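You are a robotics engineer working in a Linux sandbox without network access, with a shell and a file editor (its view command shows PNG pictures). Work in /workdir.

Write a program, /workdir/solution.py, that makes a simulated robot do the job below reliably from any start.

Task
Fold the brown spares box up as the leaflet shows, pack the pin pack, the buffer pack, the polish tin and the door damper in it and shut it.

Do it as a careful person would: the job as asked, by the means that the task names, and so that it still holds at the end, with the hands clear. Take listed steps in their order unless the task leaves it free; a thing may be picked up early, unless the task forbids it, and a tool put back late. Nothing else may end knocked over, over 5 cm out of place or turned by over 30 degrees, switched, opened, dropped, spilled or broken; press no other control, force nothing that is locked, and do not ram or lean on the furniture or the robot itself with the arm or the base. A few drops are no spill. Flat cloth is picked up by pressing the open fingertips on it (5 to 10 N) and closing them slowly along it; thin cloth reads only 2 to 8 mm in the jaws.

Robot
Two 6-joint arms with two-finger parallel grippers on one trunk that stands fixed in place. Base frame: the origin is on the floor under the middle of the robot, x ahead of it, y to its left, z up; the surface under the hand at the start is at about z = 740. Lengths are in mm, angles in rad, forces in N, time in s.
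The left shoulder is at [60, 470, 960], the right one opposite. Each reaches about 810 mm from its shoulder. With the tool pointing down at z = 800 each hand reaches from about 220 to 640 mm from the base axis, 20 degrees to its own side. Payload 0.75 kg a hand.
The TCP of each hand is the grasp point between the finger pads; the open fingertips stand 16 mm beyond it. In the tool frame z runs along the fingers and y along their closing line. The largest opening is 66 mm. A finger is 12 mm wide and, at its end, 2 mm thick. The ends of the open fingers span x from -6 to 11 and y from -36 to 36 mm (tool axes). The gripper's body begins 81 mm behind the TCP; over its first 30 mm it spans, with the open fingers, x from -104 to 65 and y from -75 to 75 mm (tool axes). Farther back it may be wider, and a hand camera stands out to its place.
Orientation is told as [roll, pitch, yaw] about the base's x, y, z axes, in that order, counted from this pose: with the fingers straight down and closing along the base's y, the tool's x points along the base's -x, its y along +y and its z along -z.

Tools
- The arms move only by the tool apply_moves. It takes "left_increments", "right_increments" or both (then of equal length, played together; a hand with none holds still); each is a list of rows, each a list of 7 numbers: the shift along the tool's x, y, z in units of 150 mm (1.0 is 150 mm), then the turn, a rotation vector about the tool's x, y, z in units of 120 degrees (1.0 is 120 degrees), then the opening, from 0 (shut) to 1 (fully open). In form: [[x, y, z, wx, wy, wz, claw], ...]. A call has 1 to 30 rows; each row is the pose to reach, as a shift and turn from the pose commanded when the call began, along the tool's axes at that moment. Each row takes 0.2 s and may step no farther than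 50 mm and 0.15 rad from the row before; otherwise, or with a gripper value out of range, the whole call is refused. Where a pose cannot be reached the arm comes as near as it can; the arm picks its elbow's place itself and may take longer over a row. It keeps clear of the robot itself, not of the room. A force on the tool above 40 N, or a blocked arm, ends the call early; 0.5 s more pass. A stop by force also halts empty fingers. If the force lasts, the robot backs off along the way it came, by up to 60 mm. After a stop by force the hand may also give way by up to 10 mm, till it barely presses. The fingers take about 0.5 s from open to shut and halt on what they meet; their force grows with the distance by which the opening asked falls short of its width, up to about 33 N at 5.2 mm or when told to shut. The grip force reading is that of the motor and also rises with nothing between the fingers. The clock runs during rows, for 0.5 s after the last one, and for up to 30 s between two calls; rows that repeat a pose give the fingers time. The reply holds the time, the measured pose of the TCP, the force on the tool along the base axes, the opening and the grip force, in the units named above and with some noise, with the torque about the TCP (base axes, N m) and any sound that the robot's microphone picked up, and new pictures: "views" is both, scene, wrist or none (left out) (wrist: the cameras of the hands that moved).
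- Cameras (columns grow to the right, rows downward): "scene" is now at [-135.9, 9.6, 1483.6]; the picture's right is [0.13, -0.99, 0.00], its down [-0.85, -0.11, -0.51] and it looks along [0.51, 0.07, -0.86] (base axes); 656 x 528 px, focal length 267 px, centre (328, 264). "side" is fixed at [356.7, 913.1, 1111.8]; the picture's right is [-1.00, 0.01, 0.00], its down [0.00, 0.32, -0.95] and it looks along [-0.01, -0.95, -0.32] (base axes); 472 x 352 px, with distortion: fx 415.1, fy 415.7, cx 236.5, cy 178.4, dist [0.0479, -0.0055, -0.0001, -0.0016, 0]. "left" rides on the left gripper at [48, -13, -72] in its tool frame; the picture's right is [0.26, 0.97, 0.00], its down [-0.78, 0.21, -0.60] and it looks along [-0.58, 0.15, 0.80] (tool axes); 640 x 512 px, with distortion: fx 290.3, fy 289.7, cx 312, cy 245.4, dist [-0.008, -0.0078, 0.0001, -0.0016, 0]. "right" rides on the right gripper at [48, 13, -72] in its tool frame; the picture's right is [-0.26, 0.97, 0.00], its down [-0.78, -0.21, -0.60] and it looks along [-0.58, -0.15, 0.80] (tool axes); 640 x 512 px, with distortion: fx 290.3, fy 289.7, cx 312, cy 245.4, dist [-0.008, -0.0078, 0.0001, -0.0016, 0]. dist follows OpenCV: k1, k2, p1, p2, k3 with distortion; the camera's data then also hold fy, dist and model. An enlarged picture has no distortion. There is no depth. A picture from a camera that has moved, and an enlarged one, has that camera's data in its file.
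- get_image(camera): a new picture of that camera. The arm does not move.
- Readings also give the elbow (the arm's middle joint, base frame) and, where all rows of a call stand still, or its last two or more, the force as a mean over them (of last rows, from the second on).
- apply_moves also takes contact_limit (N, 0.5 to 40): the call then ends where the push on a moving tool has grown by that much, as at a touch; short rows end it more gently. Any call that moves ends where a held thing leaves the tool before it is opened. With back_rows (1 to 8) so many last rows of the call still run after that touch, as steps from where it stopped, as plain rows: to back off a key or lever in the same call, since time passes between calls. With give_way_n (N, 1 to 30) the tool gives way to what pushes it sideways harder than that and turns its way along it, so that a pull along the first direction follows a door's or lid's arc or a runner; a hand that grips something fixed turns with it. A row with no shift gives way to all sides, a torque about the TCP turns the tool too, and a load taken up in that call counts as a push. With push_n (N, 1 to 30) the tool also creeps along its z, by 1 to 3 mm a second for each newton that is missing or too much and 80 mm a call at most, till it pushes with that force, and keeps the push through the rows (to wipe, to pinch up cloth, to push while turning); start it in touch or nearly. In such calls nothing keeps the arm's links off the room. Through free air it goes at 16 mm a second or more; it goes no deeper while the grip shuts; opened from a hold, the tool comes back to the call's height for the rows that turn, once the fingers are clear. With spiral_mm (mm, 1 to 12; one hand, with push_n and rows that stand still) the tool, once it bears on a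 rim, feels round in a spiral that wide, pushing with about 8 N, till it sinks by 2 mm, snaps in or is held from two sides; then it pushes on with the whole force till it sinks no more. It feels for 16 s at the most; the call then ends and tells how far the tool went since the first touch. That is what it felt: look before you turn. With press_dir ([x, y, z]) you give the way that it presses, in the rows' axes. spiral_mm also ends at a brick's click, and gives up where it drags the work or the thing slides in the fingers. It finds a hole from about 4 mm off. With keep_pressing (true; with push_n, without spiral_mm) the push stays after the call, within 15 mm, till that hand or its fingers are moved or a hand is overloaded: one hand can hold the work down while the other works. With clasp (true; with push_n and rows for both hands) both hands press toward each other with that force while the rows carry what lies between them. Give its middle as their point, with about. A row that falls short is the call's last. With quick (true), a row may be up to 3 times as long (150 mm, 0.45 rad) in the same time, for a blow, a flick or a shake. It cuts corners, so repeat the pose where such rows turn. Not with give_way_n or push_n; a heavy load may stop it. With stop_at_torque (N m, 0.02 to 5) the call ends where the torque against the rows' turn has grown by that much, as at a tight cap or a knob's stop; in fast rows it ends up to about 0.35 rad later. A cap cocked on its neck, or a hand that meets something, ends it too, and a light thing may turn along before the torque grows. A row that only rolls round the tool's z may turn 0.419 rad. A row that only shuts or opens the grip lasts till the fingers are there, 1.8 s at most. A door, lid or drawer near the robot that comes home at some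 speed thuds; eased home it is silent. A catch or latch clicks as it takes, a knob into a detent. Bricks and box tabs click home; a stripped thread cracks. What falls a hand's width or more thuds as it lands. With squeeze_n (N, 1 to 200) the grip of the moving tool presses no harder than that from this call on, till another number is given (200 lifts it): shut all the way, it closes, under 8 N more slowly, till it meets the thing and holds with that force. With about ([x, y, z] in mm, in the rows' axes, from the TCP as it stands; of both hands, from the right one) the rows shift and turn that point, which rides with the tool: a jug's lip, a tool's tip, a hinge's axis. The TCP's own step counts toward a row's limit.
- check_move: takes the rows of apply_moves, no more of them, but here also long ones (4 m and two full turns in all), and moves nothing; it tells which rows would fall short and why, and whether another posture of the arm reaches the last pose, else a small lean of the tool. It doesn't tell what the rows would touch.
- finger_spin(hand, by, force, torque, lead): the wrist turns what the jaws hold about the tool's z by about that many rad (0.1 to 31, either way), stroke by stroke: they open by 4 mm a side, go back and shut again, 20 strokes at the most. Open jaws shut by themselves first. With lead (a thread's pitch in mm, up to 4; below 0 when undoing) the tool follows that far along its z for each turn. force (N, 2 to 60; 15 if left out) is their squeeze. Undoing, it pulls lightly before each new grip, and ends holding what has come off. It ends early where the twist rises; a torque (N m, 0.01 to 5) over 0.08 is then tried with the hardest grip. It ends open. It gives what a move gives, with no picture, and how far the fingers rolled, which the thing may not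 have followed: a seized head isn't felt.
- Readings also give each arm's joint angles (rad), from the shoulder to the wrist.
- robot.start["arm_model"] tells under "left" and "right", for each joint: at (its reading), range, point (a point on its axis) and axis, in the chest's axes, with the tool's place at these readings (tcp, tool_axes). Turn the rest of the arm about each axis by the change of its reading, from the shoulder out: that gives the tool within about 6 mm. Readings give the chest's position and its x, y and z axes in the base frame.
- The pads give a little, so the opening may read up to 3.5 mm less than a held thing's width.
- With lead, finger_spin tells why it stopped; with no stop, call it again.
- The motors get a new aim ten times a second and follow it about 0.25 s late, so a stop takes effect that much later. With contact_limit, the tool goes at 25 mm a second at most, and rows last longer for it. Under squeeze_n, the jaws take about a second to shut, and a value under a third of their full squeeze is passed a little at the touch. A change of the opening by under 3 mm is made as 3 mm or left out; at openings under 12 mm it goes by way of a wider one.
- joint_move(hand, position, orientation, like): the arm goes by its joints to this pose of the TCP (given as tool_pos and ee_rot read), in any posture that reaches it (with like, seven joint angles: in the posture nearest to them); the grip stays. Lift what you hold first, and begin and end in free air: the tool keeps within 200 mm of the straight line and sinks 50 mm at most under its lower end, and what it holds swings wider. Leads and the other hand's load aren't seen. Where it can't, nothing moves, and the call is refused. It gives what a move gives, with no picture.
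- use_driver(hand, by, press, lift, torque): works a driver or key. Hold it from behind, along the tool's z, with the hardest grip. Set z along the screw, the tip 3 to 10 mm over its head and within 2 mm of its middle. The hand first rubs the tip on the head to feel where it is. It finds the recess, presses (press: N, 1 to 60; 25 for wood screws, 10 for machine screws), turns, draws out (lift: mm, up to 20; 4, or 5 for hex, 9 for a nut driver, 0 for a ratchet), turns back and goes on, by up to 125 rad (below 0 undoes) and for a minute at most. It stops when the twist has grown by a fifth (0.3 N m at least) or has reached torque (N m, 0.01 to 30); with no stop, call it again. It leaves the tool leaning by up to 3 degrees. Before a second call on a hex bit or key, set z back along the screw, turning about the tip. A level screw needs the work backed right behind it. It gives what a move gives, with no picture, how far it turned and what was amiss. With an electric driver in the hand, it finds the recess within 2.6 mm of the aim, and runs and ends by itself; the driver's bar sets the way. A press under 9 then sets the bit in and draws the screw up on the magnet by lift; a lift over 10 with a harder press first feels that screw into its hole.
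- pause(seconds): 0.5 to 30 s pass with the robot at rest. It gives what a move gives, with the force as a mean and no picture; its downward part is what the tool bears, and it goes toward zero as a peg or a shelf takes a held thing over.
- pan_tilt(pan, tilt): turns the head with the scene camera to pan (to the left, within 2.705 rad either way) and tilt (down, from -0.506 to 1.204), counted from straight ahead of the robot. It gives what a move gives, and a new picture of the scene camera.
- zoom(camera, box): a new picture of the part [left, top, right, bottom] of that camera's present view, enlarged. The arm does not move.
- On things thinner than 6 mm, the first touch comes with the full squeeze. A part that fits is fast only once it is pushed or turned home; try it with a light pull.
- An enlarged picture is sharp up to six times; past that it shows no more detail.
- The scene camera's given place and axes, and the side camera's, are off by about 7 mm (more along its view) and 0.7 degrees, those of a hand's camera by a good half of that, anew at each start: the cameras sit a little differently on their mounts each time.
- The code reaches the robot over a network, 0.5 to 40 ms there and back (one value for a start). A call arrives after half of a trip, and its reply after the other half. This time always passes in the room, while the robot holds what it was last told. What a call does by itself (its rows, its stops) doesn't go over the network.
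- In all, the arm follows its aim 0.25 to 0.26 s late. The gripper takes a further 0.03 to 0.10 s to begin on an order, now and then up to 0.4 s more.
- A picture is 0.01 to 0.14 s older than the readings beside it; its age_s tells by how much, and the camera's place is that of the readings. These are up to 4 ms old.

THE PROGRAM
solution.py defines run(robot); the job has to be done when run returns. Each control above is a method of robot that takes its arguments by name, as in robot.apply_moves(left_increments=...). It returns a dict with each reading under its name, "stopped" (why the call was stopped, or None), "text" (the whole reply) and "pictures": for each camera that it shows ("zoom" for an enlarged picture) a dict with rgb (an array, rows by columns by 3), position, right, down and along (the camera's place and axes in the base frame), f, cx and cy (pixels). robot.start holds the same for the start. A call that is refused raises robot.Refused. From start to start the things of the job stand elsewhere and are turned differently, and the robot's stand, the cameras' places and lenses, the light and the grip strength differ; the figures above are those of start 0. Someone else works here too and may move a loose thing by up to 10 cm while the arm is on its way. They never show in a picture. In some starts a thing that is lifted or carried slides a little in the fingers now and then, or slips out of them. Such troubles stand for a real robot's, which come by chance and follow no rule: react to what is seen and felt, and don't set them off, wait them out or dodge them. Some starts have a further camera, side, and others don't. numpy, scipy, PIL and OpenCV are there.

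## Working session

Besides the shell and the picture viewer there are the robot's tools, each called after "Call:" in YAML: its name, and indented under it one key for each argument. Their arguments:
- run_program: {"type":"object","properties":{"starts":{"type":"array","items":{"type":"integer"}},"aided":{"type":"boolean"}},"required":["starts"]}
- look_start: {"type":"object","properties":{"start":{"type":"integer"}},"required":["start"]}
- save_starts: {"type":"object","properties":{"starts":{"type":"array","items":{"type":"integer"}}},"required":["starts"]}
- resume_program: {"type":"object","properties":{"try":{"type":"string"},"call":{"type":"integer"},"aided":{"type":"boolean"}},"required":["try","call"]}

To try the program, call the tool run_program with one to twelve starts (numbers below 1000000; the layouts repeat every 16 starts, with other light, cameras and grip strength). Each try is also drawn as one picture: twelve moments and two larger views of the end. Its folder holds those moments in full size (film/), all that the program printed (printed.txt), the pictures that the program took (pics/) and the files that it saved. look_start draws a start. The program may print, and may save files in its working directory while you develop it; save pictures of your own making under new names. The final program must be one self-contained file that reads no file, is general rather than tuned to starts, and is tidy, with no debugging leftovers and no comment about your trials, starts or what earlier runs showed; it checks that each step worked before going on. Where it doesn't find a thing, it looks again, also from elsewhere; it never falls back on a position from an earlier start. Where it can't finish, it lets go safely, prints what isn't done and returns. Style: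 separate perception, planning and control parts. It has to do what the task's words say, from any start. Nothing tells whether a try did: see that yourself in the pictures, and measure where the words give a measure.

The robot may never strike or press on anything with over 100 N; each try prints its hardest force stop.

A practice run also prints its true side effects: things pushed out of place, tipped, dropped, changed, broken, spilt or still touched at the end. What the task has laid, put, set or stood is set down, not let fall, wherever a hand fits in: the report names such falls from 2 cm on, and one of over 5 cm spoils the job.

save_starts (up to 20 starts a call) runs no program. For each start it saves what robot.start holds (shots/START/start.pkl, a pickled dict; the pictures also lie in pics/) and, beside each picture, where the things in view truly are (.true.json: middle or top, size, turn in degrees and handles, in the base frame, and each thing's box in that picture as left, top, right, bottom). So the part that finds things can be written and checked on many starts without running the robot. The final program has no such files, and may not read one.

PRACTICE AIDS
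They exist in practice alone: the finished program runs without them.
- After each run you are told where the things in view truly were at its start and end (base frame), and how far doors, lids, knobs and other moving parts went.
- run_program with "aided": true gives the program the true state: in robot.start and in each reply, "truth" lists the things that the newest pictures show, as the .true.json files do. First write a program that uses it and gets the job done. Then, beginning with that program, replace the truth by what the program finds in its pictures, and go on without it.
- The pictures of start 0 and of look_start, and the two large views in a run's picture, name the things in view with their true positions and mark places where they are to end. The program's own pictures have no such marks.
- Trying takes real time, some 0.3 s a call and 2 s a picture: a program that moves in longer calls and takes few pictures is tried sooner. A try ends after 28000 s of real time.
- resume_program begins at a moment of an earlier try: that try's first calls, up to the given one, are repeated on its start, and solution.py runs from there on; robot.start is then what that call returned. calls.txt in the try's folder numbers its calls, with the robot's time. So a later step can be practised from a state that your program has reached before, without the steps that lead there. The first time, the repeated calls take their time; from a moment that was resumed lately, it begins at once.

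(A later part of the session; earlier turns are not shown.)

```bash
cd /workdir && cat src/b_sight.py
```

```text
# ---------------------------------------------------------------- perception

class Picture:
    """A picture with its camera; the camera's place can be given in place of the one it came with."""

    def __init__(self, data, place=None):
        self.rgb = cv2.GaussianBlur(data["rgb"].astype(np.float32), (0, 0), 0.7)
        self.p, self.R = place or (vec(*data["position"]),
                                   squared_up(np.array([data["right"], data["down"], data["along"]]).T))
        self.f = vec(data["f"], data.get("fy", data["f"]))
        self.centre = vec(data["cx"], data["cy"])
        self.dist = data.get("dist", (0, 0, 0, 0))

    @cached_property
    def robot(self):
        """The pixels that show the black robot."""
        high, low = self.rgb.max(2), self.rgb.min(2)
        dark = (high < 0.45 * np.percentile(self.rgb[..., 0], 90)) & (excess(high, low) < 0.16)
        dark &= excess(self.rgb[..., 1], self.rgb[..., 0]) < 0.07
        return cv2.dilate(cv2.morphologyEx(np.uint8(dark), cv2.MORPH_OPEN, np.ones((9, 9))), np.ones((9, 9))) > 0

    @cached_property
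    def colours(self):
        return np.where(self.robot[..., None], np.nan, self.rgb)

    @cached_property
    def brown(self):
        """How much each pixel has of the card's colour."""
        return excess(self.colours[..., 0], self.colours[..., 2])

    @cached_property
    def slope(self):
        """The relative change of brightness to the right and downward."""
        return np.dstack(np.gradient(np.log(self.colours[..., 0] + 30))[::-1])

    def project(self, points):
        c = (np.asarray(points) - self.p) @ self.R
        x, y = (c[..., i] / np.maximum(c[..., 2], 1) for i in (0, 1))
        k1, k2, p1, p2 = self.dist[:4]
        r2 = np.minimum(x * x + y * y, 3)
        k = 1 + k1 * r2 + k2 * r2 * r2
        return np.stack([x * k + 2 * p1 * x * y + p2 * (r2 + 2 * x * x),
                         y * k + p1 * (r2 + 2 * y * y) + 2 * p2 * x * y], -1) * self.f + self.centre

    def cast(self, points, height):
        """Where the points appear to lie on the level plane at that height."""
        rays = points - self.p
        return self.p + rays * (height - self.p[2]) / rays[:, 2:]

    @staticmethod
    def sample(layer, pixels):
        pixels = np.float32(np.clip(pixels - 0.5, -9, 9999))
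        return cv2.remap(layer, pixels[..., 0], pixels[..., 1], cv2.INTER_LINEAR,
                         borderMode=cv2.BORDER_CONSTANT, borderValue=[np.nan] * 3)

    def normals(self, points, directions):
        """The pixels of points on an edge, and the edge's normal in the picture."""
        pixels = self.project(points)
        along = self.project(points + directions * 0.1) - pixels
        return pixels, along[:, ::-1] * (1, -1) / (np.linalg.norm(along, axis=1, keepdims=True) + 1e-9)


def excess(one, other):
    return (one - other) / (one + other + 30)


class Grid:
    """Square cells on a level plane, as seen from above."""

    def __init__(self, centre, half_x, half_y, size):
        self.size = size
        xs, ys = (np.arange(-(half // size), half // size + 1) * size for half in (half_x, half_y))
        self.points = centre + np.stack(np.broadcast_arrays(xs[:, None], ys[None, :], 0), -1)
        self.x, self.y = self.points[..., 0], self.points[..., 1]

    def view(self, picture, layer):
        return picture.sample(layer, picture.project(self.points))

    def index(self, points):
        steps = np.round((np.asarray(points) - self.points[0, 0]) / self.size).astype(int)
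        return tuple(np.clip(steps[..., i], 0, self.x.shape[i] - 1) for i in (0, 1))

    def cover(self, shapes):
        cells = np.zeros(self.x.shape, np.uint8)
        for shape in shapes:
            corners = (shape - self.points[0, 0])[:, 1::-1] / self.size
            cv2.fillConvexPoly(cells, cv2.convexHull(np.int32(np.round(corners * 16))), 1, shift=4)
        return cells > 0

    def distance(self, cells):
        """From each cell to the nearest of these."""
        return ndimage.distance_transform_edt(~cells) * self.size if cells.any() else np.full(cells.shape, np.inf)

    def match(self, evidence, patterns):
        """The score, point and key of the pattern that fits best."""
        results = []
        for key, pattern in patterns.items():
            padded = np.pad(np.float32(evidence), len(pattern) // 2)
            _, score, _, (j, i) = cv2.minMaxLoc(cv2.matchTemplate(padded, np.float32(pattern), cv2.TM_CCORR))
            results.append((score, self.points[i, j], key))
        return max(results, key=lambda result: result[0])


PLAN = Grid(vec(430, -80, TABLE), 430, 700, 4)
ON_TABLE = (20, 20, 1e-3, 1e-3, 1e-3, 6)
IN_SPACE = (30, 30, 30, 6, 6, 6)


def outline(picture, box):
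    """The edge points that stand against the background, and their outward steps of one pixel."""
    points, directions = box.edges()
    rays = points - picture.p
    steps = np.cross(directions, rays)
    steps *= (rays @ picture.R[:, 2] / picture.f[0] / (np.linalg.norm(steps, axis=1) + 1e-9))[:, None]
    free = [np.isinf(box.first_hit(picture.p, points + steps * k)) for k in (0.2, -0.2)]
    index = np.flatnonzero((free[0] != free[1]) & (rays @ picture.R[:, 2] > 30))
    return index, directions[index], (steps * np.where(free[0], 1, -1)[:, None])[index]


def find_outline(picture, box, reach):
    """Seeks the card's outline across the expected one: which points, their normals, and where along them."""
    index, directions, steps = outline(picture, box)
    points = box.edges()[0][index]
    pixels, normals = picture.normals(points, directions)
    normals *= np.sign(np.sum(normals * (picture.project(points + steps) - pixels), 1))[:, None]
    offsets = np.arange(-reach - 2, reach + 2.01, 0.5)
    profiles = picture.sample(picture.brown, pixels[:, None] + normals[:, None] * offsets[:, None])
    falls, offsets = np.nan_to_num(profiles[:, :-4] - profiles[:, 4:]), offsets[2:-2]
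    best = np.argmax(falls[:, 1:-1] * (1 - 0.3 * np.abs(offsets[1:-1]) / reach), 1) + 1
    before, peak, after = (falls[np.arange(len(best)), best + k] for k in (-1, 0, 1))
    offset = offsets[best] + 0.25 * np.clip((before - after) / np.minimum(before - 2 * peak + after, -1e-6), -2, 2)
    seen = np.isfinite(picture.sample(picture.brown, pixels[:, None]))[:, 0]
    for k in (3, max(reach, 5)):
        seen &= np.isinf(box.first_hit(picture.p, points + steps * k))
    found = seen & (peak > 0.05) & (before > 0) & (after > 0)
    return index[found], normals[found], (np.sum(pixels * normals, 1) + offset)[found], seen.sum()


def align(picture, box, freedom, reaches, hinges=()):
    """Moves and bends the model onto the card's outline; also tells how many points fit, and what share."""
    sigma = vec(*freedom, *[10] * len(hinges))
    for reach in reaches:
        index, normals, goals, seen = find_outline(picture, box, reach)

        def across(change):
            return np.sum(picture.project(box.nudged(change, hinges).edges()[0][index]) * normals, 1)

        now = across(np.zeros(len(sigma)))
        J = np.array([across(probe * 0.01) - now for probe in np.eye(len(sigma))]).T * 100
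        change = np.zeros(len(sigma))
        for power in (1, 2, 2, 2):
            weights = (1 + ((goals - now - J @ change) * 4 / reach) ** 2) ** -power
            change = np.linalg.solve(J.T @ (J * weights[:, None]) + np.diag(reach ** 2 / sigma ** 2),
                                     J.T @ (weights * (goals - now)))
        fitting = np.sum(np.abs(goals - now - J @ change) < 2)
        box = box.nudged(change, hinges)
    return box, fitting, fitting / max(seen, 1)


def edge_score(picture, box, names, unexplained):
    """How well the visible edges of these panels meet those edges in the picture that are yet to be explained."""
    points, directions = box.edges(names)
    pixels, normals = picture.normals(points, directions)
    slopes = np.abs(np.sum(picture.sample(picture.slope, pixels[:, None])[:, 0] * normals, 1))
    scores = (np.minimum(slopes, 0.09) - 0.025) * picture.sample(unexplained, pixels[:, None])[:, 0]
    return np.nansum(scores[box.first_hit(picture.p, points) > 0.997])


def read_hinges(picture, box, greatest):
    """The model with a hinge, or a hinge and the next one, at the angles that the picture shows."""
    moving, unexplained = carried_by(next(iter(greatest))), np.ones(picture.brown.shape, np.float32)
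    for x, y in picture.project(box.edges([name for name in PANELS if name not in moving])[0]):
        cv2.circle(unexplained, (int(x), int(y)), 4, 0, -1)
    ranges = [np.arange(LEAST[name], most + 1, 1.5 * (len(greatest) - i))
              for i, (name, most) in enumerate(greatest.items())]
    models = (box.folded(dict(zip(greatest, angles))) for angles in product(*ranges))
    return max(models, key=lambda model: edge_score(picture, model, moving, unexplained))


def search_box(picture, box, yaws):
    """The place at which the model's shape best covers what is brown."""
    around = Grid(vec(*box.p[:2], TABLE), 400, 400, PLAN.size)
    patterns = {}
    for yaw in yaws:
        model = box.placed(*box.p[:2], yaw)
        cover = around.cover([picture.cast(model.corners(name), TABLE) for name in PANELS])
        patterns[yaw] = 2.0 * cover - (around.distance(cover) < 25)
    _, p, yaw = PLAN.match(np.nan_to_num(np.clip((PLAN.view(picture, picture.brown) - 0.15) * 12, -1, 1)), patterns)
    return box.placed(*p[:2], yaw)


def camera_place(picture, box, reaches):
    """Where the camera must be for the flat blank to lie as given, or None."""
    seen, fitting, share = align(picture, box, IN_SPACE, reaches)
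    if fitting < 70 or share < 0.7:
        return None
    back = box.R @ seen.R.T
    return box.p + back @ (picture.p - seen.p), back @ picture.R


def calibrate(views, blank):
    """The errors of both arms and the blank's true pose, from views of it by the hands' cameras."""
    def unpack(x):
        return {"left": x[3:15], "right": x[15:]}, blank.placed(*(vec(*blank.p[:2], blank.yaw) + x[:3]))

    def misfit(x):
        (errors, box), terms = unpack(x), [x / spread]
        for (arm, q, picture), p, R in measured:
            (p1, R1), p2, R2 = arm.camera(picture, q, errors[arm.name]), box.p + box.R @ p, box.R @ R
            terms += [(p1 - p2 + (R1 - R2) @ (100 * Z)) / 0.8, to_vector(R1 @ R2.T) / 0.003]
        return np.concatenate(terms)

    spread = vec(12, 12, 1, *([0.04] * 6 + [4] * 3 + [0.007] * 3) * 2)
    x = np.zeros(len(spread))
    for reaches in ((45, 32, 22, 14, 9, 6, 4, 3), (16, 10, 6, 4, 3, 3)):
        (errors, box), measured = unpack(x), []
        for arm, q, picture in views:
            corrected = copy(picture)
            corrected.p, corrected.R = arm.camera(picture, q, errors[arm.name])
            place = camera_place(corrected, box, reaches)
            if place:
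                measured.append(((arm, q, picture), box.R.T @ (place[0] - box.p), box.R.T @ place[1]))
        fit = least_squares(misfit, x, x_scale=spread, loss="soft_l1", f_scale=2)
        x = fit.x
    counts = [sum(view[0].name == name for view, _, _ in measured) for name in ("left", "right")]
    if min(counts) < 4 or np.median(np.abs(fit.fun[len(x):])) > 1.5:
        raise Trouble("the hands' cameras do not agree on where the blank lies")
    return unpack(x)


class Room:
    """The table top: its near edge, and how far it is from each place to the rim and to what stands on it."""

    def __init__(self, picture, blank):
        rgb = PLAN.view(picture, picture.colours)
        off_card = PLAN.distance(PLAN.cover([blank.corners(name) for name in PANELS]))
        ratio = np.nan_to_num(rgb / np.nanmedian(rgb[(off_card > 12) & (off_card < 60)], 0))
        light = ratio.mean(2)
        grey = (light > 0.68) & (light < 1.24) & (np.ptp(ratio, axis=2) < 0.17 * light)
        parts = ndimage.label(ndimage.binary_opening(grey, np.ones((5, 5))))[0]
        table = np.isin(parts, parts[(off_card < 20) & (parts > 0)])
        self.edge = np.percentile([PLAN.x[column, 0].min() for column in table.T if column.sum() > 40], 20)
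        table |= (off_card < 10) & (PLAN.x >= self.edge)
        parts = ndimage.label(PLAN.cover([PLAN.points[table]]) & (light > 1.24) & (off_card > 4))[0]
        large = np.flatnonzero(np.bincount(parts.ravel())[1:] > 400) + 1
        self.standing = PLAN.cover([PLAN.points[parts == part] for part in large])
        table = ndimage.binary_fill_holes(ndimage.grey_closing(np.uint8(table), size=(25, 25))) & ~self.standing
        self.to_rim, self.to_standing = PLAN.distance(~table), PLAN.distance(self.standing)
        self.searched = np.logical_or.accumulate(table[::-1])[::-1]

    def depth(self, y):
        """How far out the table is clear."""
        return np.min(PLAN.x[:, 0], where=self.standing[:, PLAN.index((0, y, 0))[1]], initial=PLAN.x.max())


def thing_evidence(picture, grid, colour, taken):
    """For each cell, from -1 to 1: how much it looks like a part of a thing of that colour."""
    red, green, blue = cv2.split(grid.view(picture, picture.colours))
    known = np.isfinite(green) & ~grid.cover(taken)
    if not known.any():
        return np.zeros(known.shape)
    ground = cv2.medianBlur(np.uint8(np.where(known, green, np.median(green[known]))), int(50 / grid.size) * 2 + 1)
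    masks = {"red": excess(red, green) > 0.18,
             "green": (excess(green, red) > 0.08) & (excess(green, blue) > 0.02),
             "blue": (excess(blue, red) > 0.2) & (excess(blue, green) > 0.08),
             "white": (green > 1.24 * ground) & (excess(red, blue) < 0.15)}
    evidence = np.select([masks[colour], masks["white"]], [1, 0.6], -1)
    return ndimage.grey_closing(evidence, size=int(6 / grid.size) * 2 + 1) * known


def thing_pattern(picture, thing, size):
    """What a thing's top and the ground about it should add to the score, as this camera sees them."""
    kind = thing.kind
    base, top = thing.shape(kind.length - size, kind.width - size), thing.p + Z * kind.height
    grid = Grid(top, 66, 66, size)
    face, body = (grid.cover([picture.cast(np.vstack([base + Z * kind.height, base + Z * low]), top[2])])
                  for low in (kind.height - kind.band, 0))
    around = (grid.distance(body) <= 6) & ~body
    return face / face.sum() - 0.5 * around / around.sum()


def find_things(picture, room):
    """Those of the things that the picture shows."""
    found, bodies = {}, []
    for name, kind in KINDS.items():
        top = TABLE + kind.height
        thing, taken = Thing(kind, vec(*picture.p[:2], TABLE), 0), [picture.cast(body, top) for body in bodies]
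        grid, yaws = Grid(vec(430, -80, top), 330, 640, 3), range(0, 180, 15)
        for _ in range(2):
            evidence = thing_evidence(picture, grid, kind.colour, taken)
            evidence = np.where(room.searched[PLAN.index(grid.points)], evidence, np.minimum(evidence, 0))
            patterns = {yaw: thing_pattern(picture, thing._replace(yaw=yaw), grid.size)
                        for yaw in ([0] if thing.round else yaws)}
            score, p, yaw = grid.match(evidence, patterns)
            thing = Thing(kind, vec(*p[:2], TABLE), yaw)
            grid, yaws = Grid(p, 75, 75, 1), range(yaw - 22, yaw + 23, 2)
        if score > (1.25 if kind.colour == "white" else 0.8):
            found[name] = thing
            base = thing.shape(kind.length + 6, kind.width + 6)
            bodies.append(np.vstack([base, base + Z * kind.height]))
    return found


class Sight:
    """Takes pictures with the head's camera and those of the hands, and follows the box in them."""

    TABLE_CORNERS = [vec(x, y, TABLE) for x in (150, 700) for y in (-560, 480)]

    def __init__(self, hands):
        self.hands, self.robot = hands, hands.robot
        self.overview = self.place = None

    def turn_head(self, pan, tilt):
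        self.overview = Picture(self.hands.take(self.robot.pan_tilt(pan=pan, tilt=tilt))["pictures"]["scene"])
        self.place = None

    def register(self, blank):
        """Takes the head's camera to be where it must be for the flat blank to lie as given."""
        self.place = camera_place(self.close_up(blank, margin=45), blank, (25, 16, 10, 6, 4, 3, 3))
        if not self.place:
            raise Trouble("the head's camera does not make out the blank")
        self.overview.p, self.overview.R = self.place

    def zoom(self, points):
        pixels, size = self.overview.project(points), vec(*self.overview.rgb.shape[1::-1])
        half = size / 2 * np.clip(np.max(np.ptp(pixels, axis=0) / size), 1 / 6, 1)
        middle = np.clip((pixels.min(0) + pixels.max(0)) / 2, half, size - half)
        reply = self.robot.zoom(camera="scene", box=np.r_[middle - half, middle + half].astype(int).tolist())
        return Picture(self.hands.take(reply)["pictures"]["zoom"], self.place)

    def table(self):
        return self.zoom(self.TABLE_CORNERS)

    def close_up(self, box, names=PANELS, margin=25):
        corners = np.vstack([box.corners(name) for name in names])
        return self.zoom(np.vstack([corners + margin * (X + Y), corners - margin * (X + Y)]))

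    def from_hand(self, arm):
        picture = Picture(self.hands.take(self.robot.get_image(camera=arm.name))["pictures"][arm.name])
        picture.p, picture.R = arm.camera(picture, arm.q, arm.errors)
        return picture

    def search(self, box):
        picture = self.table()
        box = search_box(picture, box, range(0, 360, 4))
        return align(picture, box, ON_TABLE, (12, 8, 5, 4, 3))[0]

    def follow(self, box, *changed):
        """The box as it is now; changed gives sets of hinges that may have moved, with their greatest angles."""
        changed = [hinges for hinges in changed if all(map(box.moves, hinges))]
        for _ in range(3):
            picture = self.close_up(box.folded({name: 0 for hinges in changed for name in hinges}))
            seen = align(picture, box, ON_TABLE, (24, 16, 10, 6, 4, 3))[0]
            for hinges in changed:
                seen = read_hinges(picture, seen, hinges)
            bent = [name for name in PANELS if abs(seen.angles[name]) > 4 and any(name in group for group in changed)]
            seen, fitting, share = align(picture, seen, ON_TABLE, (8, 5, 4, 3), bent)
            if fitting > 60 and share > 0.55:
                return seen
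            box = self.search(box)
        raise Trouble("the box is not to be seen")

    def confirm(self, box, hinges=(), within=8):
        """Makes sure that the box has not been moved while the hands were on their way; tells its exact place."""
        seen, fitting, share = align(self.close_up(box), box, ON_TABLE, (12, 8, 5, 3), hinges)
        if share < 0.4 or (fitting > 40 and norm(seen.p - box.p) + 2 * abs(wrap(seen.yaw - box.yaw)) > within):
            raise Trouble("the box has moved")
        return seen if fitting > 40 else box
```

```bash
cd /workdir && cat src/e_job.py | sed -n 1,330p
```

```text
# ---------------------------------------------------------------- the job

# The outer finger's way while it drags a panel up by its edge: d and z in panel lengths, and the share of its push.
LIFT = ((1, 0, 1), (0.95, 0.25, 0.9), (0.83, 0.5, 0.8), (0.62, 0.68, 0.6), (0.35, 0.8, 0.45))
# The inner finger's way while it breaks the crease on top of the front wall, and while it rolls the inner wall in:
# d, z, the lean, the opening and the push.
UPRIGHT = ((36, 80, 23, 50, (-3, 2)), (2, 94, 23, 60, (-4, 0)))
BREAK = ((-16, 94, 23, 60, (-5, -2)),
         (-29, 85, 23, 60, (-4, -4)), (-25, 74, 26, 58, (-2, -7)), (-19, 65, 30, 56, (0, -9)),
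         (-7, 59, 33, 54, (2, -11)), (7, 52, 36, 52, (2, -12)))
ROLL = ((-41, 73, 33, 54, (-2, -3)), (-45, 61, 22, 54, (-1, -6)), (-45, 50, 14, 52, (0, -8)),
        (-41, 38, 9, 48, (2, -8)), (-35, 27, 5, 42, (4, -6)), (-28, 17, 2, 36, (4, -4)), (-24, 6, 0, 32, (4, 0)))
# The lid's angle, and v and z of the finger that keeps the flap in, while the flap passes the front wall.
TUCK = ((66, -63, 86), (70, -63, 77), (74, -63, 69), (78, -65, 62), (81, -69, 60))
FULL_GRIP, LIGHT_GRIP = 200, 10


class Job:
    """The steps of the job, and what is known of the table."""

    def __init__(self, robot):
        self.robot = robot
        self.hands = Hands(robot)
        self.left, self.right = self.hands.both
        self.sight = Sight(self.hands)
        self.box = self.room = None
        self.things = {}

    def steps(self):
        return [("find the blank and the things", self.survey),
                ("fold the sides up", self.fold_sides),
                ("fold the ears in", self.fold_ears),
                ("roll the front wall in", self.fold_front),
                ("fold the back wall up", self.fold_back),
                ("pack the things", self.pack),
                ("fold the flap and the wings in", self.fold_lid),
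                ("shut the lid", self.shut)]

    def persist(self, done, action, *changed, tries=3):
        """Repeats an action until a new look shows that it has worked."""
        reason = "it did not work"
        for _ in range(tries):
            if done():
                return
            try:
                action()
            except Trouble as trouble:
                reason = str(trouble)
            self.look(*changed)
        if not done():
            raise Trouble(reason)

    def angle(self, name):
        return self.box.angles[name]

    # Moving about

    def travel(self, aims):
        floor = headroom(self.box) if self.box else lambda p: 0
        self.hands.move({arm: arm.route(*aim[:3], floor) for arm, aim in aims.items()}, step=45, swing=0.14)

    def withdraw(self):
        """Takes both hands out of the camera's way; one after the other, if they hinder each other."""
        hands = self.hands
        for arms in (hands.both, [self.right], [self.left], hands.both, [self.left], [self.right], hands.both):
            try:
                self.park(arms)
            except Trouble:
                continue
            if len(arms) == 2:
                return hands.resync()
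        raise Trouble("the hands cannot be taken clear")

    def park(self, arms):
        hands = self.hands
        hands.relax(*arms)
        holding = {arm: [Aim(w=min(OPEN, arm.width + 14))] for arm in arms if arm.claw < arm.width - 1.5}
        if holding:
            hands.move(holding, rest=2)
        if len(arms) == 1:
            hands.move({arm: [Aim(arm.aim.p + vec(0, 15 * arm.side, 15))] for arm in arms})
        hands.rise(*arms)
        self.travel({arm: Aim(vec(330, 470 * arm.side, TABLE + 260), DOWN) for arm in arms})

    def look(self, *changed):
        """Withdraws the hands and finds the box again; what lies in it has moved along."""
        self.withdraw()
        before, box = self.box, self.sight.follow(self.box, *changed)
        self.things |= {name: thing._replace(p=box.at(*before.local(thing.p)), yaw=thing.yaw + box.yaw - before.yaw)
                        for name, thing in self.things.items() if self.packed(name)}
        self.box = box

    def press(self, arm, point, R, force):
        """Holds the card down with the shut fingertips."""
        self.travel({arm: Aim(point + Z * 70, R, 0)})
        self.sight.confirm(self.box)
        self.hands.move({arm: [Aim(point + Z * 12)]})
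        self.touch_down({arm: point}, force)

    def touch_down(self, points, force):
        self.hands.settle(*points, within=2)
        self.hands.move({arm: [Aim(p), Aim(F=-4 * Z)] for arm, p in points.items()}, step=4, rest=2)
        for arm in points:
            self.hands.bear(arm, force)

    # Looking round

    def survey(self):
        self.withdraw()
        for pan, tilt in ((0, 0.95), (0, 0.95), (0.25, 1.05), (-0.25, 1.05)):
            try:
                return self.take_bearings(pan, tilt)
            except Trouble as trouble:
                reason = str(trouble)
                self.withdraw()
        raise Trouble(reason)

    def take_bearings(self, pan, tilt):
        """Uses the flat blank as a target that ties both arms and all cameras together."""
        sight = self.sight
        sight.turn_head(pan, tilt)
        before = sight.search(FLAT.placed(400, -60, 180))
        sight.register(before)
        views = []
        for arm in self.hands.both:
            for p, R in viewpoints(arm, before.at(0, 60)):
                self.travel({arm: Aim(p, R, OPEN)})
                self.hands.move({arm: [Aim()]}, rest=1)
                reply = self.hands.take(self.robot.get_image(camera=arm.name))
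                views.append((arm, arm.q, Picture(reply["pictures"][arm.name])))
            self.withdraw()
        sight.confirm(before)
        errors, blank = calibrate(views, before)
        sight.register(blank)
        for arm in self.hands.both:
            arm.errors = errors[arm.name]
            arm.rebase()
        self.box, self.room = blank, Room(sight.table(), blank)
        self.find(KINDS)

    def find(self, wanted=()):
        """Brings the things' places up to date, and searches with the hands for a wanted one that is hidden."""
        seen = find_things(self.sight.table(), self.room)
        if any(name not in seen for name in wanted):
            seen |= find_things(self.sight.close_up(self.box, ["base"], 70), self.room)
        for arm in self.hands.both:
            if all(name in seen for name in wanted):
                break
            for p, R in lookouts(arm, self.room):
                self.travel({arm: Aim(p, R, OPEN)})
                self.hands.move({arm: [Aim()]}, rest=1)
                seen = find_things(self.sight.from_hand(arm), self.room) | seen
                if all(name in seen for name in wanted):
                    break
            self.withdraw()
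        self.things |= seen
        missing = [name for name in wanted if name not in seen]
        if missing:
            raise Trouble(f"the {missing[0]} is not to be seen")

    def others(self, name):
        return [thing for other, thing in self.things.items() if other != name]

    def packed(self, name):
        return self.box.locked and lies_inside(self.box, self.things[name])

    # Moving the box and the things

    def bring(self, station):
        """Clears the way and brings the box to where the hands can do a step."""
        for _ in range(9):
            goal = station_goal(self.box, self.room, STATIONS[station])
            needed = needed_area(self.box, goal or self.box)
            if not all(map(self.packed, KINDS)):
                self.find()
            in_the_way = [name for name, thing in self.things.items()
                          if not self.packed(name) and (needed & PLAN.cover([thing.footprint()])).any()]
            if not goal and not in_the_way:
                return self.box
            try:
                if in_the_way:
                    self.set_aside(in_the_way[0], needed)
                elif self.box.locked:
                    self.tow(goal)
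                else:
                    self.drag(goal)
            except Trouble:
                pass
            self.look()
        raise Trouble("the box could not be brought within reach")

    def drag(self, goal):
        """Slides the blank under the fingertips of both hands."""
        box, force = self.box, 9
        stage, spots = plan_drag(self.hands.both, self.room, box, goal)
        starts = {arm: box.at(*spot, CARD / 2) for arm, (spot, _) in spots.items()}
        self.travel({arm: Aim(starts[arm] + Z * 70, R, 0) for arm, (_, R) in spots.items()})
        self.sight.confirm(box)
        self.hands.move({arm: [Aim(p + Z * 12)] for arm, p in starts.items()})
        self.touch_down(starts, force)
        count = int(max(norm(stage.at(*spot) - box.at(*spot)) for spot, _ in spots.values()) / 8) + 2
        paths = {}
        for arm, (spot, _) in spots.items():
            way = [between(box, stage, share).at(*spot) - box.at(*spot) for share in np.linspace(0, 1, count)]
            paths[arm] = [Aim(arm.aim.p + shift, F=force * (0.55 * unit(step + 1e-6 * X) - Z))
                          for shift, step in zip(way, np.gradient(way, axis=0))]
        self.hands.move(paths, step=10, rest=2)

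    def tow(self, goal):
        """Slides the box by its front wall."""
        hands, arm, box = self.hands, self.left, self.box

        def axes(end, tilt):
            return frame(-Z - end.U * tan(tilt), -end.V)

        tilt = max(least_tilt(arm, [end.at(0, -78.2, z) for z in (32, 90)], lambda tilt: axes(end, tilt))
                   for end in (box, goal))
        self.travel({arm: Aim(box.at(0, -78.2, 90), axes(box, tilt), 30)})
        self.sight.confirm(box)
        hands.settle(arm, within=2)
        hands.move({arm: [Aim(box.at(0, -78.2, 34))]})
        hands.settle(arm, within=2)
        if not 4 < hands.grip(arm, FULL_GRIP) < 14:
            raise Trouble("the fingers missed the front wall")
        hands.move({arm: [Aim(goal.at(0, -78.2, 34), axes(goal, tilt))]}, step=14)
        hands.settle(arm, within=2)

    def set_aside(self, name, needed):
        thing, others = self.things[name], self.others(name)
        for arm in self.hands.both:
            plan = plan_carry(arm, self.room, thing, others,
                              list(places_aside(arm, self.room, thing, others, needed)), 60)
            if plan:
                return self.carry(arm, name, *plan, height=42)
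        raise Trouble(f"the {name} is out of reach")

    def carry(self, arm, name, take, lay, place, height):
        """Takes a thing, carries it with the fingertips at that height and sets it down."""
        hands, thing = self.hands, self.things[name]
        opening = min(OPEN, thing.kind.width + 24)
        self.travel({arm: Aim(arm.within_reach(thing.p + Z * 80, take), take, opening)})
        hands.move({arm: [Aim()]}, rest=1)
        seen = (find_things(self.sight.from_hand(arm), self.room).get(name)
                or find_things(self.sight.zoom([thing.p]), self.room).get(name))
        twist = 0 if not seen or thing.round else wrap(2 * (seen.yaw - thing.yaw)) / 2
        if not seen or norm(seen.p - thing.p) > 12 or abs(twist) > 12:
            self.withdraw()
            self.find([name])
            raise Trouble(f"the {name} has moved")
        take = turn(Z, twist) @ take
        point = grip_point(seen) + Z * max(0, abs(take[2, 1]) * opening / 2 - 4)
        hands.move({arm: [Aim(point + Z * 25, take)]})
        hands.settle(arm, within=1.5)
        hands.move({arm: [Aim(point)]}, step=10)
        hands.settle(arm, within=1.5)
        if abs(hands.grip(arm, LIGHT_GRIP) - thing.kind.width) > 9:
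            raise Trouble(f"the fingers missed the {name}")
        goal = grip_point(place) + Z * (point - grip_point(seen))[2]
        over_box = headroom(self.box) if height > 60 else lambda p: 0
        try:
            hands.move({arm: [Aim(arm.within_reach(vec(*point[:2], TABLE + height), take))]}, step=15)
            hands.move({arm: arm.route(vec(*goal[:2], TABLE + height), lay,
                                       floor=lambda p: max(over_box(p), TABLE + height))}, step=40, swing=0.14)
            hands.move({arm: [Aim(goal + Z * 8)]}, step=12)
            hands.settle(arm, within=1.5)
            hands.move({arm: [Aim(goal - Z * 1.5)]}, step=4, rest=1)
        except Trouble:
            self.set_down(arm)
            raise
        hands.move({arm: [Aim(w=min(OPEN, arm.width + 10))]}, rest=3)
        self.things[name] = place
        hands.rise(arm, height=TABLE + 85)

    def set_down(self, arm):
        """Lowers what is still held onto whatever is beneath."""
        if arm.width > 10:
            self.hands.move({arm: [Aim(vec(*arm.aim.p[:2], TABLE + 7))]}, step=8, contact_limit=12)

    # Folding

    def lean_on(self, holder, push):
        """The holding hand's push, with a level part that takes up that of the other hand."""
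        return [Aim(F=Z * holder.aim.F[2] + push)]

    def catch_edge(self, arm, holder, cut, length, lean, push):
        """Sets the outer finger on the table and presses it against a panel's edge; tells where it finds them."""
        hands = self.hands
        hands.settle(arm)
        hands.move({arm: [cut.aim(length + 5, -1.5, lean), Aim(F=-3 * Z)]}, step=4, rest=2)
        hands.bear(arm, 5, tries=2)
        z = cut.outer_finger(arm)[1]
        hands.move({arm: [cut.aim(length, z, lean, push=(0, -5)), cut.aim(length, z, lean, push=(-push, -4))],
                    holder: self.lean_on(holder, cut.n * push * 0.6)}, step=3, rest=2)
        return vec(cut.outer_finger(arm)[0] - length, z)

    def ease_off(self, arm, holder):
        self.hands.move({arm: [Aim(F=ZERO)], holder: self.lean_on(holder, ZERO)})
        arm.rebase()

    def raise_panel(self, arm, holder, cut, angle, length, lean, pushes):
        """Drags a panel up by its edge; a flat one is first bent a little, so that the finger gets under it."""
        hands = self.hands
        self.travel({arm: cut.aim(length + 5, 110, lean)})
        if angle > 16:
            hands.move({arm: [cut.aim(*(polar(length, angle) + (8, -14)), lean)]})
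            hands.settle(arm, within=2)
            hands.move({arm: [cut.aim(*(polar(length, a) - (3, 14)), lean, push=(-4, 1))
                              for a in np.linspace(angle, max(angle, 70), 5)]}, step=4)
            return
        hands.move({arm: [cut.aim(length + 5, 12, lean)]})
        found = self.catch_edge(arm, holder, cut, length, lean, pushes[0])
        hands.move({arm: [cut.aim(*(found + polar(length, a)), lean, push=(-pushes[0], up))
                          for a, up in ((0, 1), (8, 2), (16, 1), (24, 0), (31, -1))]}, step=3)
        self.ease_off(arm, holder)
        hands.move({arm: [Aim(arm.aim.p + Z * 8), cut.aim(length + 9, length * 0.65, lean),
                          cut.aim(length + 5, 12, lean)]}, step=10)
        found = self.catch_edge(arm, holder, cut, length, lean, pushes[1])
        hands.move({arm: [cut.aim(*(found + vec(d, z) * length), lean, push=(-pushes[1] * share, 0))
                          for d, z, share in LIFT]}, step=3 + length / 80)

    def crease(self, name, cut, length, top, seconds, leans=(6, 6)):
        """Folds a panel past upright with the right hand, so that it stays about upright when it springs back."""
        hands, arm, holder = self.hands, self.right, self.left
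        radius, force = length - 8, 7.8

        def arc(angle, w, push=0.0):
            return cut.aim(*polar(radius, angle), np.interp(angle, (80, 125), leans), w, polar(push, angle + 90))
```

```bash
cd /workdir && cat src/e_job.py | sed -n 330,660p
```

```text
        cut.slanted(arm, length - 25, leans[0])
        self.raise_panel(arm, holder, cut, self.angle(name), length, leans[0], (16, 16))
        hands.move({arm: [arc(90, OPEN, force), arc(min(top, 112), 50, force)],
                    holder: self.lean_on(holder, cut.n * force * 0.6)}, step=5)
        last = 0
        for _ in range(8):
            now = np.degrees(np.arctan2(*cut.outer_finger(arm)[::-1])) % 360 + 1
            if now > top - 3 or norm(arm.force) > 27:
                break
            force, last = min(force + min(4, (top - now) / 4) * (now < last + 8), 22), now
            hands.move({arm: [arc(min(top, now + 17), 32, force)],
                        holder: self.lean_on(holder, cut.n * min(12, 0.7 * polar(force, now)[1]))}, step=5, rest=2)
        if seconds:
            hands.wait(seconds)
        hands.move({arm: [arc(angle, 32) for angle in (150, 125, 100, 80, 60) if angle < top],
                    holder: self.lean_on(holder, ZERO)}, step=6)
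        hands.rise(arm)

    def fold_sides(self):
        """The sides must stand upright by themselves, or their ears stand too high for the front wall."""
        for side in ("far", "near"):
            self.persist(lambda: self.angle(side + " side") > 85.5, lambda: self.fold_side(side),
                         {side + " side": 120}, {side + " front ear": 20}, {side + " back ear": 20}, tries=5)

    def fold_side(self, side):
        box, s = self.bring(side + " side"), SIGN[side]
        point = box.at(-38 * s, -18, CARD / 2)
        toward = -Y if side == "near" else level(point - self.left.shoulder)
        self.press(self.left, point, stance(self.left, [point, point + Z * 70], toward, 38), 18)
        top = (149 if side == "near" else 145) + 6 * (self.angle(side + " side") > 70)
        self.crease(side + " side", Section(box.at(96.5 * s, 0), box.U * s, X), 51, top, 6)

    def fold_ears(self):
        for side, (end, least) in product(("near", "far"), (("back", 72), ("front", 58))):
            name = f"{side} {end} ear"
            self.persist(lambda: self.angle(name) > least, lambda: self.fold_ear(side, end), {name: 125})

    def ear_aims(self, arm, side):
        """Aims at this hand's end of a side wall: d of the inner finger from the wall, e along the wall."""
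        box = self.box
        corner = box.at(96.5 * SIGN[side], -78.2 * arm.side)
        inward, along = -box.U * SIGN[side], box.V * arm.side

        def axes(tilt):
            return frame(along * tan(tilt) - Z, -inward * np.sign(inward @ X) * arm.side)

        tilt = least_tilt(arm, [corner + inward * 15 + along * e + Z * z for e, z in ((40, 30), (30, 100))], axes, 22)
        return tilt, lambda d, e, w, z=30: Aim(corner + inward * (d - w / 2) + along * e + Z * z, axes(tilt), w)

    def fold_ear(self, side, end):
        """One hand grips the side wall; the other sweeps the ear round and pinches it towards the wall."""
        hands = self.hands
        self.bring(side + " ears")
        arm, holder = hands.both if end == "front" else hands.both[::-1]
        (_, at), (tilt, grip) = self.ear_aims(arm, side), self.ear_aims(holder, side)
        e = 22 + 24 * tan(tilt + 20) if end == "front" else 30
        angle = self.angle(f"{side} {end} ear")
        outside = polar(59, min(angle, 0))[1] - 20
        self.travel({arm: at(outside, -34, 4, 100), holder: grip(17, e, 44, 100)})
        self.sight.confirm(self.box)
        hands.move({holder: [grip(17, e, 44, 27)]})
        hands.settle(holder)
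        if hands.grip(holder, FULL_GRIP, grip(0, e, 0, 27)) < 0.8:
            raise Trouble("the fingers missed the side wall")
        hands.move({arm: [at(outside, -34, 4)]})
        hands.settle(arm, within=2)
        hands.move({arm: [at(-20, -34, 4), at(10, -36, 30), at(27, -22, 50), at(33, 0, 54), at(31, 28, 44)]}, step=6)
        d = (26 if end == "front" else 18) - 6 * (angle > 35)
        hands.move({arm: [at(d + 3, 30, d + 6), at(d, 30, d + 2)]}, step=3, rest=3)
        hands.wait(4)
        hands.move({arm: [at(28, 28, 36), at(30, 27, 42, 100)]}, step=10)
        hands.move({holder: [grip(12, e, 24, 27), grip(12, e - 6, 24, 100)]})

    def fold_front(self):
        hinges = {"front wall": 95, "wall top": 100}, {"wall top": 100, "inner wall": 100}
        self.persist(lambda: self.angle("front wall") > 24, self.raise_front_wall, *hinges, tries=4)
        self.persist(lambda: self.box.locked, self.roll_front_wall, *hinges)

    def hold_base(self):
        """Presses the base down with the right hand; tells the section across the front wall's hinge."""
        box = self.bring("walls")
        point = box.at(0, 52, CARD / 2)
        self.press(self.right, point, stance(self.right, [point], -box.V, 42), 18)
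        return Section(box.at(0, -81.5), -box.V, Y)

    def roll_front_wall(self):
        hands, arm, cut, clicks = self.hands, self.left, self.hold_base(), self.hands.clicks
        d, z = cut.place(self.box.on("inner wall", 0, -188.5))
        self.travel({arm: cut.aim(d + 22, 125, 23, 30, finger=-1)})
        hands.move({arm: [cut.aim(d + 22, z - 24, 23, 30, finger=-1)]})
        hands.settle(arm, within=2)
        hands.move({arm: [cut.aim(d - 10, z - 12, 23, 40, (-2, 2), -1),
                          *(cut.aim(*aim, finger=-1) for aim in UPRIGHT)]}, step=6)
        try:
            if PRE:
                self.crease_wall_top(cut)
            else:
                hands.move({arm: [cut.aim(-16, 95, 23, 60, (-5, -2), -1), cut.aim(-30, 87, 26, 58, (-4, -3), -1)]}, step=4)
            self.roll_inner_wall(cut)
        finally:
            hands.relax(arm)
            hands.move({arm: [Aim(w=OPEN)]}, rest=2)
        hands.rise(arm)
        self.seat_tabs(clicks)

    def raise_front_wall(self):
        hands, arm, holder, cut = self.hands, self.left, self.right, self.hold_base()
        self.raise_panel(arm, holder, cut, self.angle("front wall"), 107, 12, (14, 10))
        hands.move({arm: [cut.aim(8, 91, 12, push=(-4, 0))]}, step=5, rest=5)
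        hands.move({arm: [cut.aim(100, 85, 12)], holder: self.lean_on(holder, ZERO)})

    def crease_wall_top(self, cut):
        """Creases the top while the wall leans back, where the ears do not prop the inner wall, and sets it upright."""
        hands, arm = self.hands, self.left
        hands.move({arm: [cut.aim(*aim, finger=-1) for aim in BREAK]}, step=4)
        hands.wait(5)
        hands.move({arm: [cut.aim(7, 70, 45, 50, (0, -2), -1)]}, step=4, rest=1)
        for angle, push in ((54, (0, 0)), (64, (-2, 1)), (74, (-3, 1)), (85, (-4, 0))):
            hands.move({arm: [cut.aim(*polar(43, angle) + 1, 45, 46, push)]}, step=4)

    def roll_inner_wall(self, cut):
        """Rolls the inner wall over the ears and pinches it to the front wall."""
        hands, arm = self.hands, self.left
        for aim in ROLL:
            hands.move({arm: [cut.aim(*aim, finger=-1)]}, step=4, rest=1)
            if norm(arm.force) > 32:
                raise Trouble("the inner wall sticks")
        hands.settle(arm)
        for squeeze, pull in ((15, 0), (22, 0), (FULL_GRIP, 0), (FULL_GRIP, 8), (FULL_GRIP, 14)):
            hands.move({arm: [cut.aim(-4, 6, 0, 0, (pull, 0))]}, rest=6, squeeze_n=squeeze)
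            if arm.width < 11:
                hands.move({arm: [cut.aim(-3, 5, 0, 0, (0, -8))]}, rest=8, squeeze_n=8)
                return
        raise Trouble("the inner wall does not close")

    def seat_tabs(self, clicks):
        """Presses on the front wall until its tabs click into their slots."""
        hands, arm, box = self.hands, self.left, self.box
        point = box.at(0, -77, 54)
        self.travel({arm: Aim(point + Z * 45, stance(arm, [point, point + Z * 45], box.V, 5), 0)})
        hands.move({arm: [Aim(point + Z * 10)]})
        self.touch_down({arm: point}, 16)
        if hands.clicks == clicks:
            hands.bear(arm, 24)
        if hands.clicks > clicks:
            self.box = box.folded(LOCKED)

    def fold_back(self):
        self.persist(lambda: self.angle("back wall") > 14, self.raise_back_wall, {"back wall": 90, "lid": 60})

    def raise_back_wall(self):
        hands, arm, holder, length = self.hands, self.right, self.left, 246.4
        box = self.bring("walls")
        point = box.at(30, -5, CARD / 2)
        self.press(holder, point, stance(holder, [point, point + Z * 70], box.V, 20, cross(box.V, Z)), 20)
        cut = Section(box.at(-30, 81.6), box.V, Y)
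        self.travel({arm: cut.aim(length + 5, 110, 12)})
        hands.move({arm: [cut.aim(length + 5, 12, 12)]})
        found = self.catch_edge(arm, holder, cut, length, 12, 13) + (51, 0)
        hands.move({arm: [cut.aim(*(found + polar(length - 51, a)), 12, push=polar(2, a + 90) - polar(13, a))
                          for a in (0, 5, 10, 16, 22, 27, 31)]}, step=6)
        self.ease_off(arm, holder)
        hands.move({arm: [cut.aim(length + 15, 90, 12), cut.aim(length + 15, 8, 40)]})
        self.swing_up(cut, length, 198, 103, rest=2)

    def swing_up(self, cut, length, radius, top, rest):
        """Gets the outer finger under the lid's raised edge, swings the lid up and lets it back."""
        hands, arm = self.hands, self.right
        hands.settle(arm, within=2)
        hands.move({arm: [cut.aim(length - 10, 4, 40),
                          *(cut.aim(*(polar(length, a) - polar(length - radius + more, 47)), 40)
                            for a, more in ((11, 7), (20, 5), (33, 3), (47, 0)))]}, step=10)
        hands.move({arm: [cut.aim(*polar(radius, a), lean) for a, lean in ((58, 35), (70, 30), (85, 22), (top, 21))]},
                   step=12, rest=rest)
        hands.move({arm: [cut.aim(*polar(radius + more, a), lean) for more, a, lean in
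                          ((13, 80, 22), (11, 65, 30), (8, 50, 35), (18, 38, 40), (290 - radius, 35, 40))]})

    # Packing

    def pack(self):
        self.find(KINDS)
        reason = "it did not work"
        for _ in range(4 * len(KINDS)):
            waiting = [name for name in KINDS if not self.packed(name)]
            if not waiting:
                return
            try:
                self.pack_one(min(waiting, key=self.left_takes))
            except Trouble as trouble:
                reason = str(trouble)
            self.look()
            self.find(KINDS)
        raise Trouble(reason)

    def left_takes(self, name):
        thing = self.things[name]
        return thing.p[1] > -20 or next(grasps(self.right, self.room, thing, []), None) is None

    def pack_one(self, name):
        arm = self.left if self.left_takes(name) else self.right
        box = self.bring(arm.name + " packs")
        thing, others = self.things[name], self.others(name)
        plan = plan_carry(arm, self.room, thing, others, places_inside(box, thing, others), 24 if arm.side > 0 else 48)
        if plan:
            self.carry(arm, name, *plan, height=82)
        else:
            self.set_aside(name, needed_area(box, box))

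    # The lid

    def fold_lid(self):
        lying = {"back wall": 60, "lid": 40}
        self.persist(lambda: self.angle("flap") > 38, self.fold_flap, lying, {"flap": 120})
        for side in ("far", "near"):
            name = side + " wing"
            self.persist(lambda: self.angle(name) > 86, lambda: self.fold_wing(side), lying, {name: 135})

    def hold_lid(self, u, v, toward, least):
        """Presses the lid flat on the table with the left hand."""
        box, arm = self.box, self.left
        point, start = box.at(u, v, CARD / 2), box.on("lid", u, v, 25)
        toward = level(point - arm.shoulder) if toward is None else toward
        R = stance(arm, [point, start + Z * 30], toward, least, -np.sign(u) * toward)
        self.travel({arm: Aim(vec(*start[:2], max(start[2] + 20, TABLE + 110)), R, 0)})
        self.sight.confirm(box)
        self.hands.move({arm: [Aim(start)]})
        self.hands.settle(arm, within=2)
        way = [box.folded({name: self.angle(name) * share for name in ("back wall", "lid")}).on("lid", u, v)
               for share in (1, 0.8, 0.6, 0.4, 0.2)]
        self.hands.move({arm: [*(Aim(p) for p in way if p[2] > point[2] + 9), Aim(point + Z * 9)]}, step=8)
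        self.touch_down({arm: point}, 18)
        self.box = box.folded({"back wall": 0, "lid": 0})

    def fold_flap(self):
        """The flap is creased less than the rest: its spring against the front wall keeps the lid shut."""
        box = self.bring("flap")
        self.hold_lid(45, 200, None, 27)
        self.crease("flap", Section(box.at(-45, 285.4), box.V, Y), 42.6, 102, 0, leans=(8, 20))

    def fold_wing(self, side):
        box, s = self.bring(side + " wing"), SIGN[side]
        self.hold_lid(-42 * s, 202, *((-Y, 32) if side == "near" else (None, 27)))
        self.crease(side + " wing", Section(box.at(92.3 * s, 225), box.U * s, X), 42.7, 157, 6)

    def is_shut(self):
        return self.angle("back wall") > 82 and self.angle("back wall") + self.angle("lid") > 175

    def shut(self):
        self.persist(self.is_shut, self.shut_lid, {"back wall": 92, "lid": 100}, {"flap": 100})

    def shut_lid(self):
        box, holder = self.bring("lid"), self.left
        self.press(holder, box.at(0, -79, 54), stance(holder, [box.at(0, -79, 54)], box.V, 35, -box.V), 15)
        cut = Section(box.at(0, 81.6, CARD / 2), box.V, Y)
        if self.angle("back wall") + self.angle("lid") < 30:
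            self.raise_lid(cut)
        self.close_lid(cut)
        self.box = box.folded({"back wall": 89, "lid": 92, "flap": 86, "near back ear": 90, "far back ear": 90})

    def raise_lid(self, cut):
        """Lifts the lid a little by its flap, so that a finger gets under it, and swings it up."""
        hands, arm, length = self.hands, self.right, 203.8
        self.travel({arm: cut.aim(length + 30, 110, 15, 50, finger=0)})
        hands.move({arm: [cut.aim(length + 7, 30, 15, 50, finger=0)]})
        hands.settle(arm, within=2)
        if hands.grip(arm, FULL_GRIP) < 0.8:
            raise Trouble("the fingers missed the flap")
        hands.move({arm: [cut.aim(length - 1, 56, 6, 0), cut.aim(length - 13, 86, -3, 0)]}, step=8)
        hands.move({arm: [Aim(w=50)]}, rest=2)
        hands.move({arm: [cut.aim(length - 13, 130, 5, finger=0), cut.aim(length + 35, 90, 25),
                          cut.aim(length + 30, 8, 40)]})
        self.swing_up(cut, length, 158, 102, rest=8)

    def close_lid(self, cut):
        """The right hand spans the lid's hinge and bends the lid down, while the left one tucks the flap in."""
        hands, box, arm, helper = self.hands, self.box, self.right, self.left

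        def on_lid(back, lid, along, off, w=0):
            return cut.aim(*(polar(51, back) + polar(along, back + lid) + polar(off, back + lid - 90)), 45, w, finger=-1)

        def astride(lid, push):
            return cut.aim(1.4, 41, 99 - lid, push=push)

        def on_flap(flap):
            return Aim(box.folded({"back wall": 90, "lid": 60, "flap": flap}).on("flap", 0, 318.4, -3.3))

        self.travel({arm: on_lid(20, 0, 190, 3.5)})
        hands.move({arm: [on_lid(30, 5, 130, 15)]})
        hands.move({arm: [on_lid(back, 10, along, 3.5) for back, along in ((45, 110), (70, 75), (90, 66))]}, step=10)
        hands.move({arm: [on_lid(90, 25, 64, 3, OPEN), on_lid(90, 45, 61, 2, OPEN), astride(55, (-2, -2))]}, step=6)
        hands.relax(helper)
        hands.move({helper: [Aim(box.at(0, -110, 70)), Aim(box.at(0, -110, 115))]}, step=12)
        hands.move({arm: [astride(60, (-3, -3))]}, step=6)
        hands.settle(helper)
        hands.move({helper: [on_flap(flap) for flap in (45, 65, 85)]}, step=5)
        hands.move({helper: [on_flap(103)._replace(F=box.V * 3)], arm: [astride(60, (-7, -3))]}, step=5, rest=1)
        for lid, v, z in TUCK:
            hands.move({arm: [astride(lid, (-7, -3))], helper: [Aim(box.at(0, v, z))]}, step=4)
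        hands.move({helper: [Aim(box.at(0, -95, 68), F=ZERO)], arm: [astride(83, (-3, -5))]}, step=8)
        hands.move({helper: [Aim(box.at(0, -95, 100)), Aim(box.at(0, -55, 95))], arm: [astride(88, (-3, -6))]}, step=8)
        hands.move({helper: [Aim(box.at(0, -55, 62))], arm: [astride(91, (-3, -3))]}, step=6)
        self.touch_down({helper: box.at(0, -55, 54)}, 10)
        hands.wait(8)
        hands.relax(arm)
        hands.move({arm: [cut.aim(10, 50, 8), cut.aim(10, 80, 8)]}, step=6)
        hands.relax(helper)
        hands.move({helper: [Aim(helper.aim.p + Z * 25)]}, step=4)
        hands.wait(5)


def run(robot):
    job = Job(robot)
    steps = job.steps()
    for number, (_, step) in enumerate(steps):
        try:
            step()
        except (Trouble, robot.Refused) as trouble:
            print(f"Stopped: {trouble}. Not done: {', '.join(name for name, _ in steps[number:])}.")
            try:
                job.withdraw()
            except (Trouble, robot.Refused):
                print("The hands could not be taken clear.")
            return
    print("The box is folded, packed and shut.")
```

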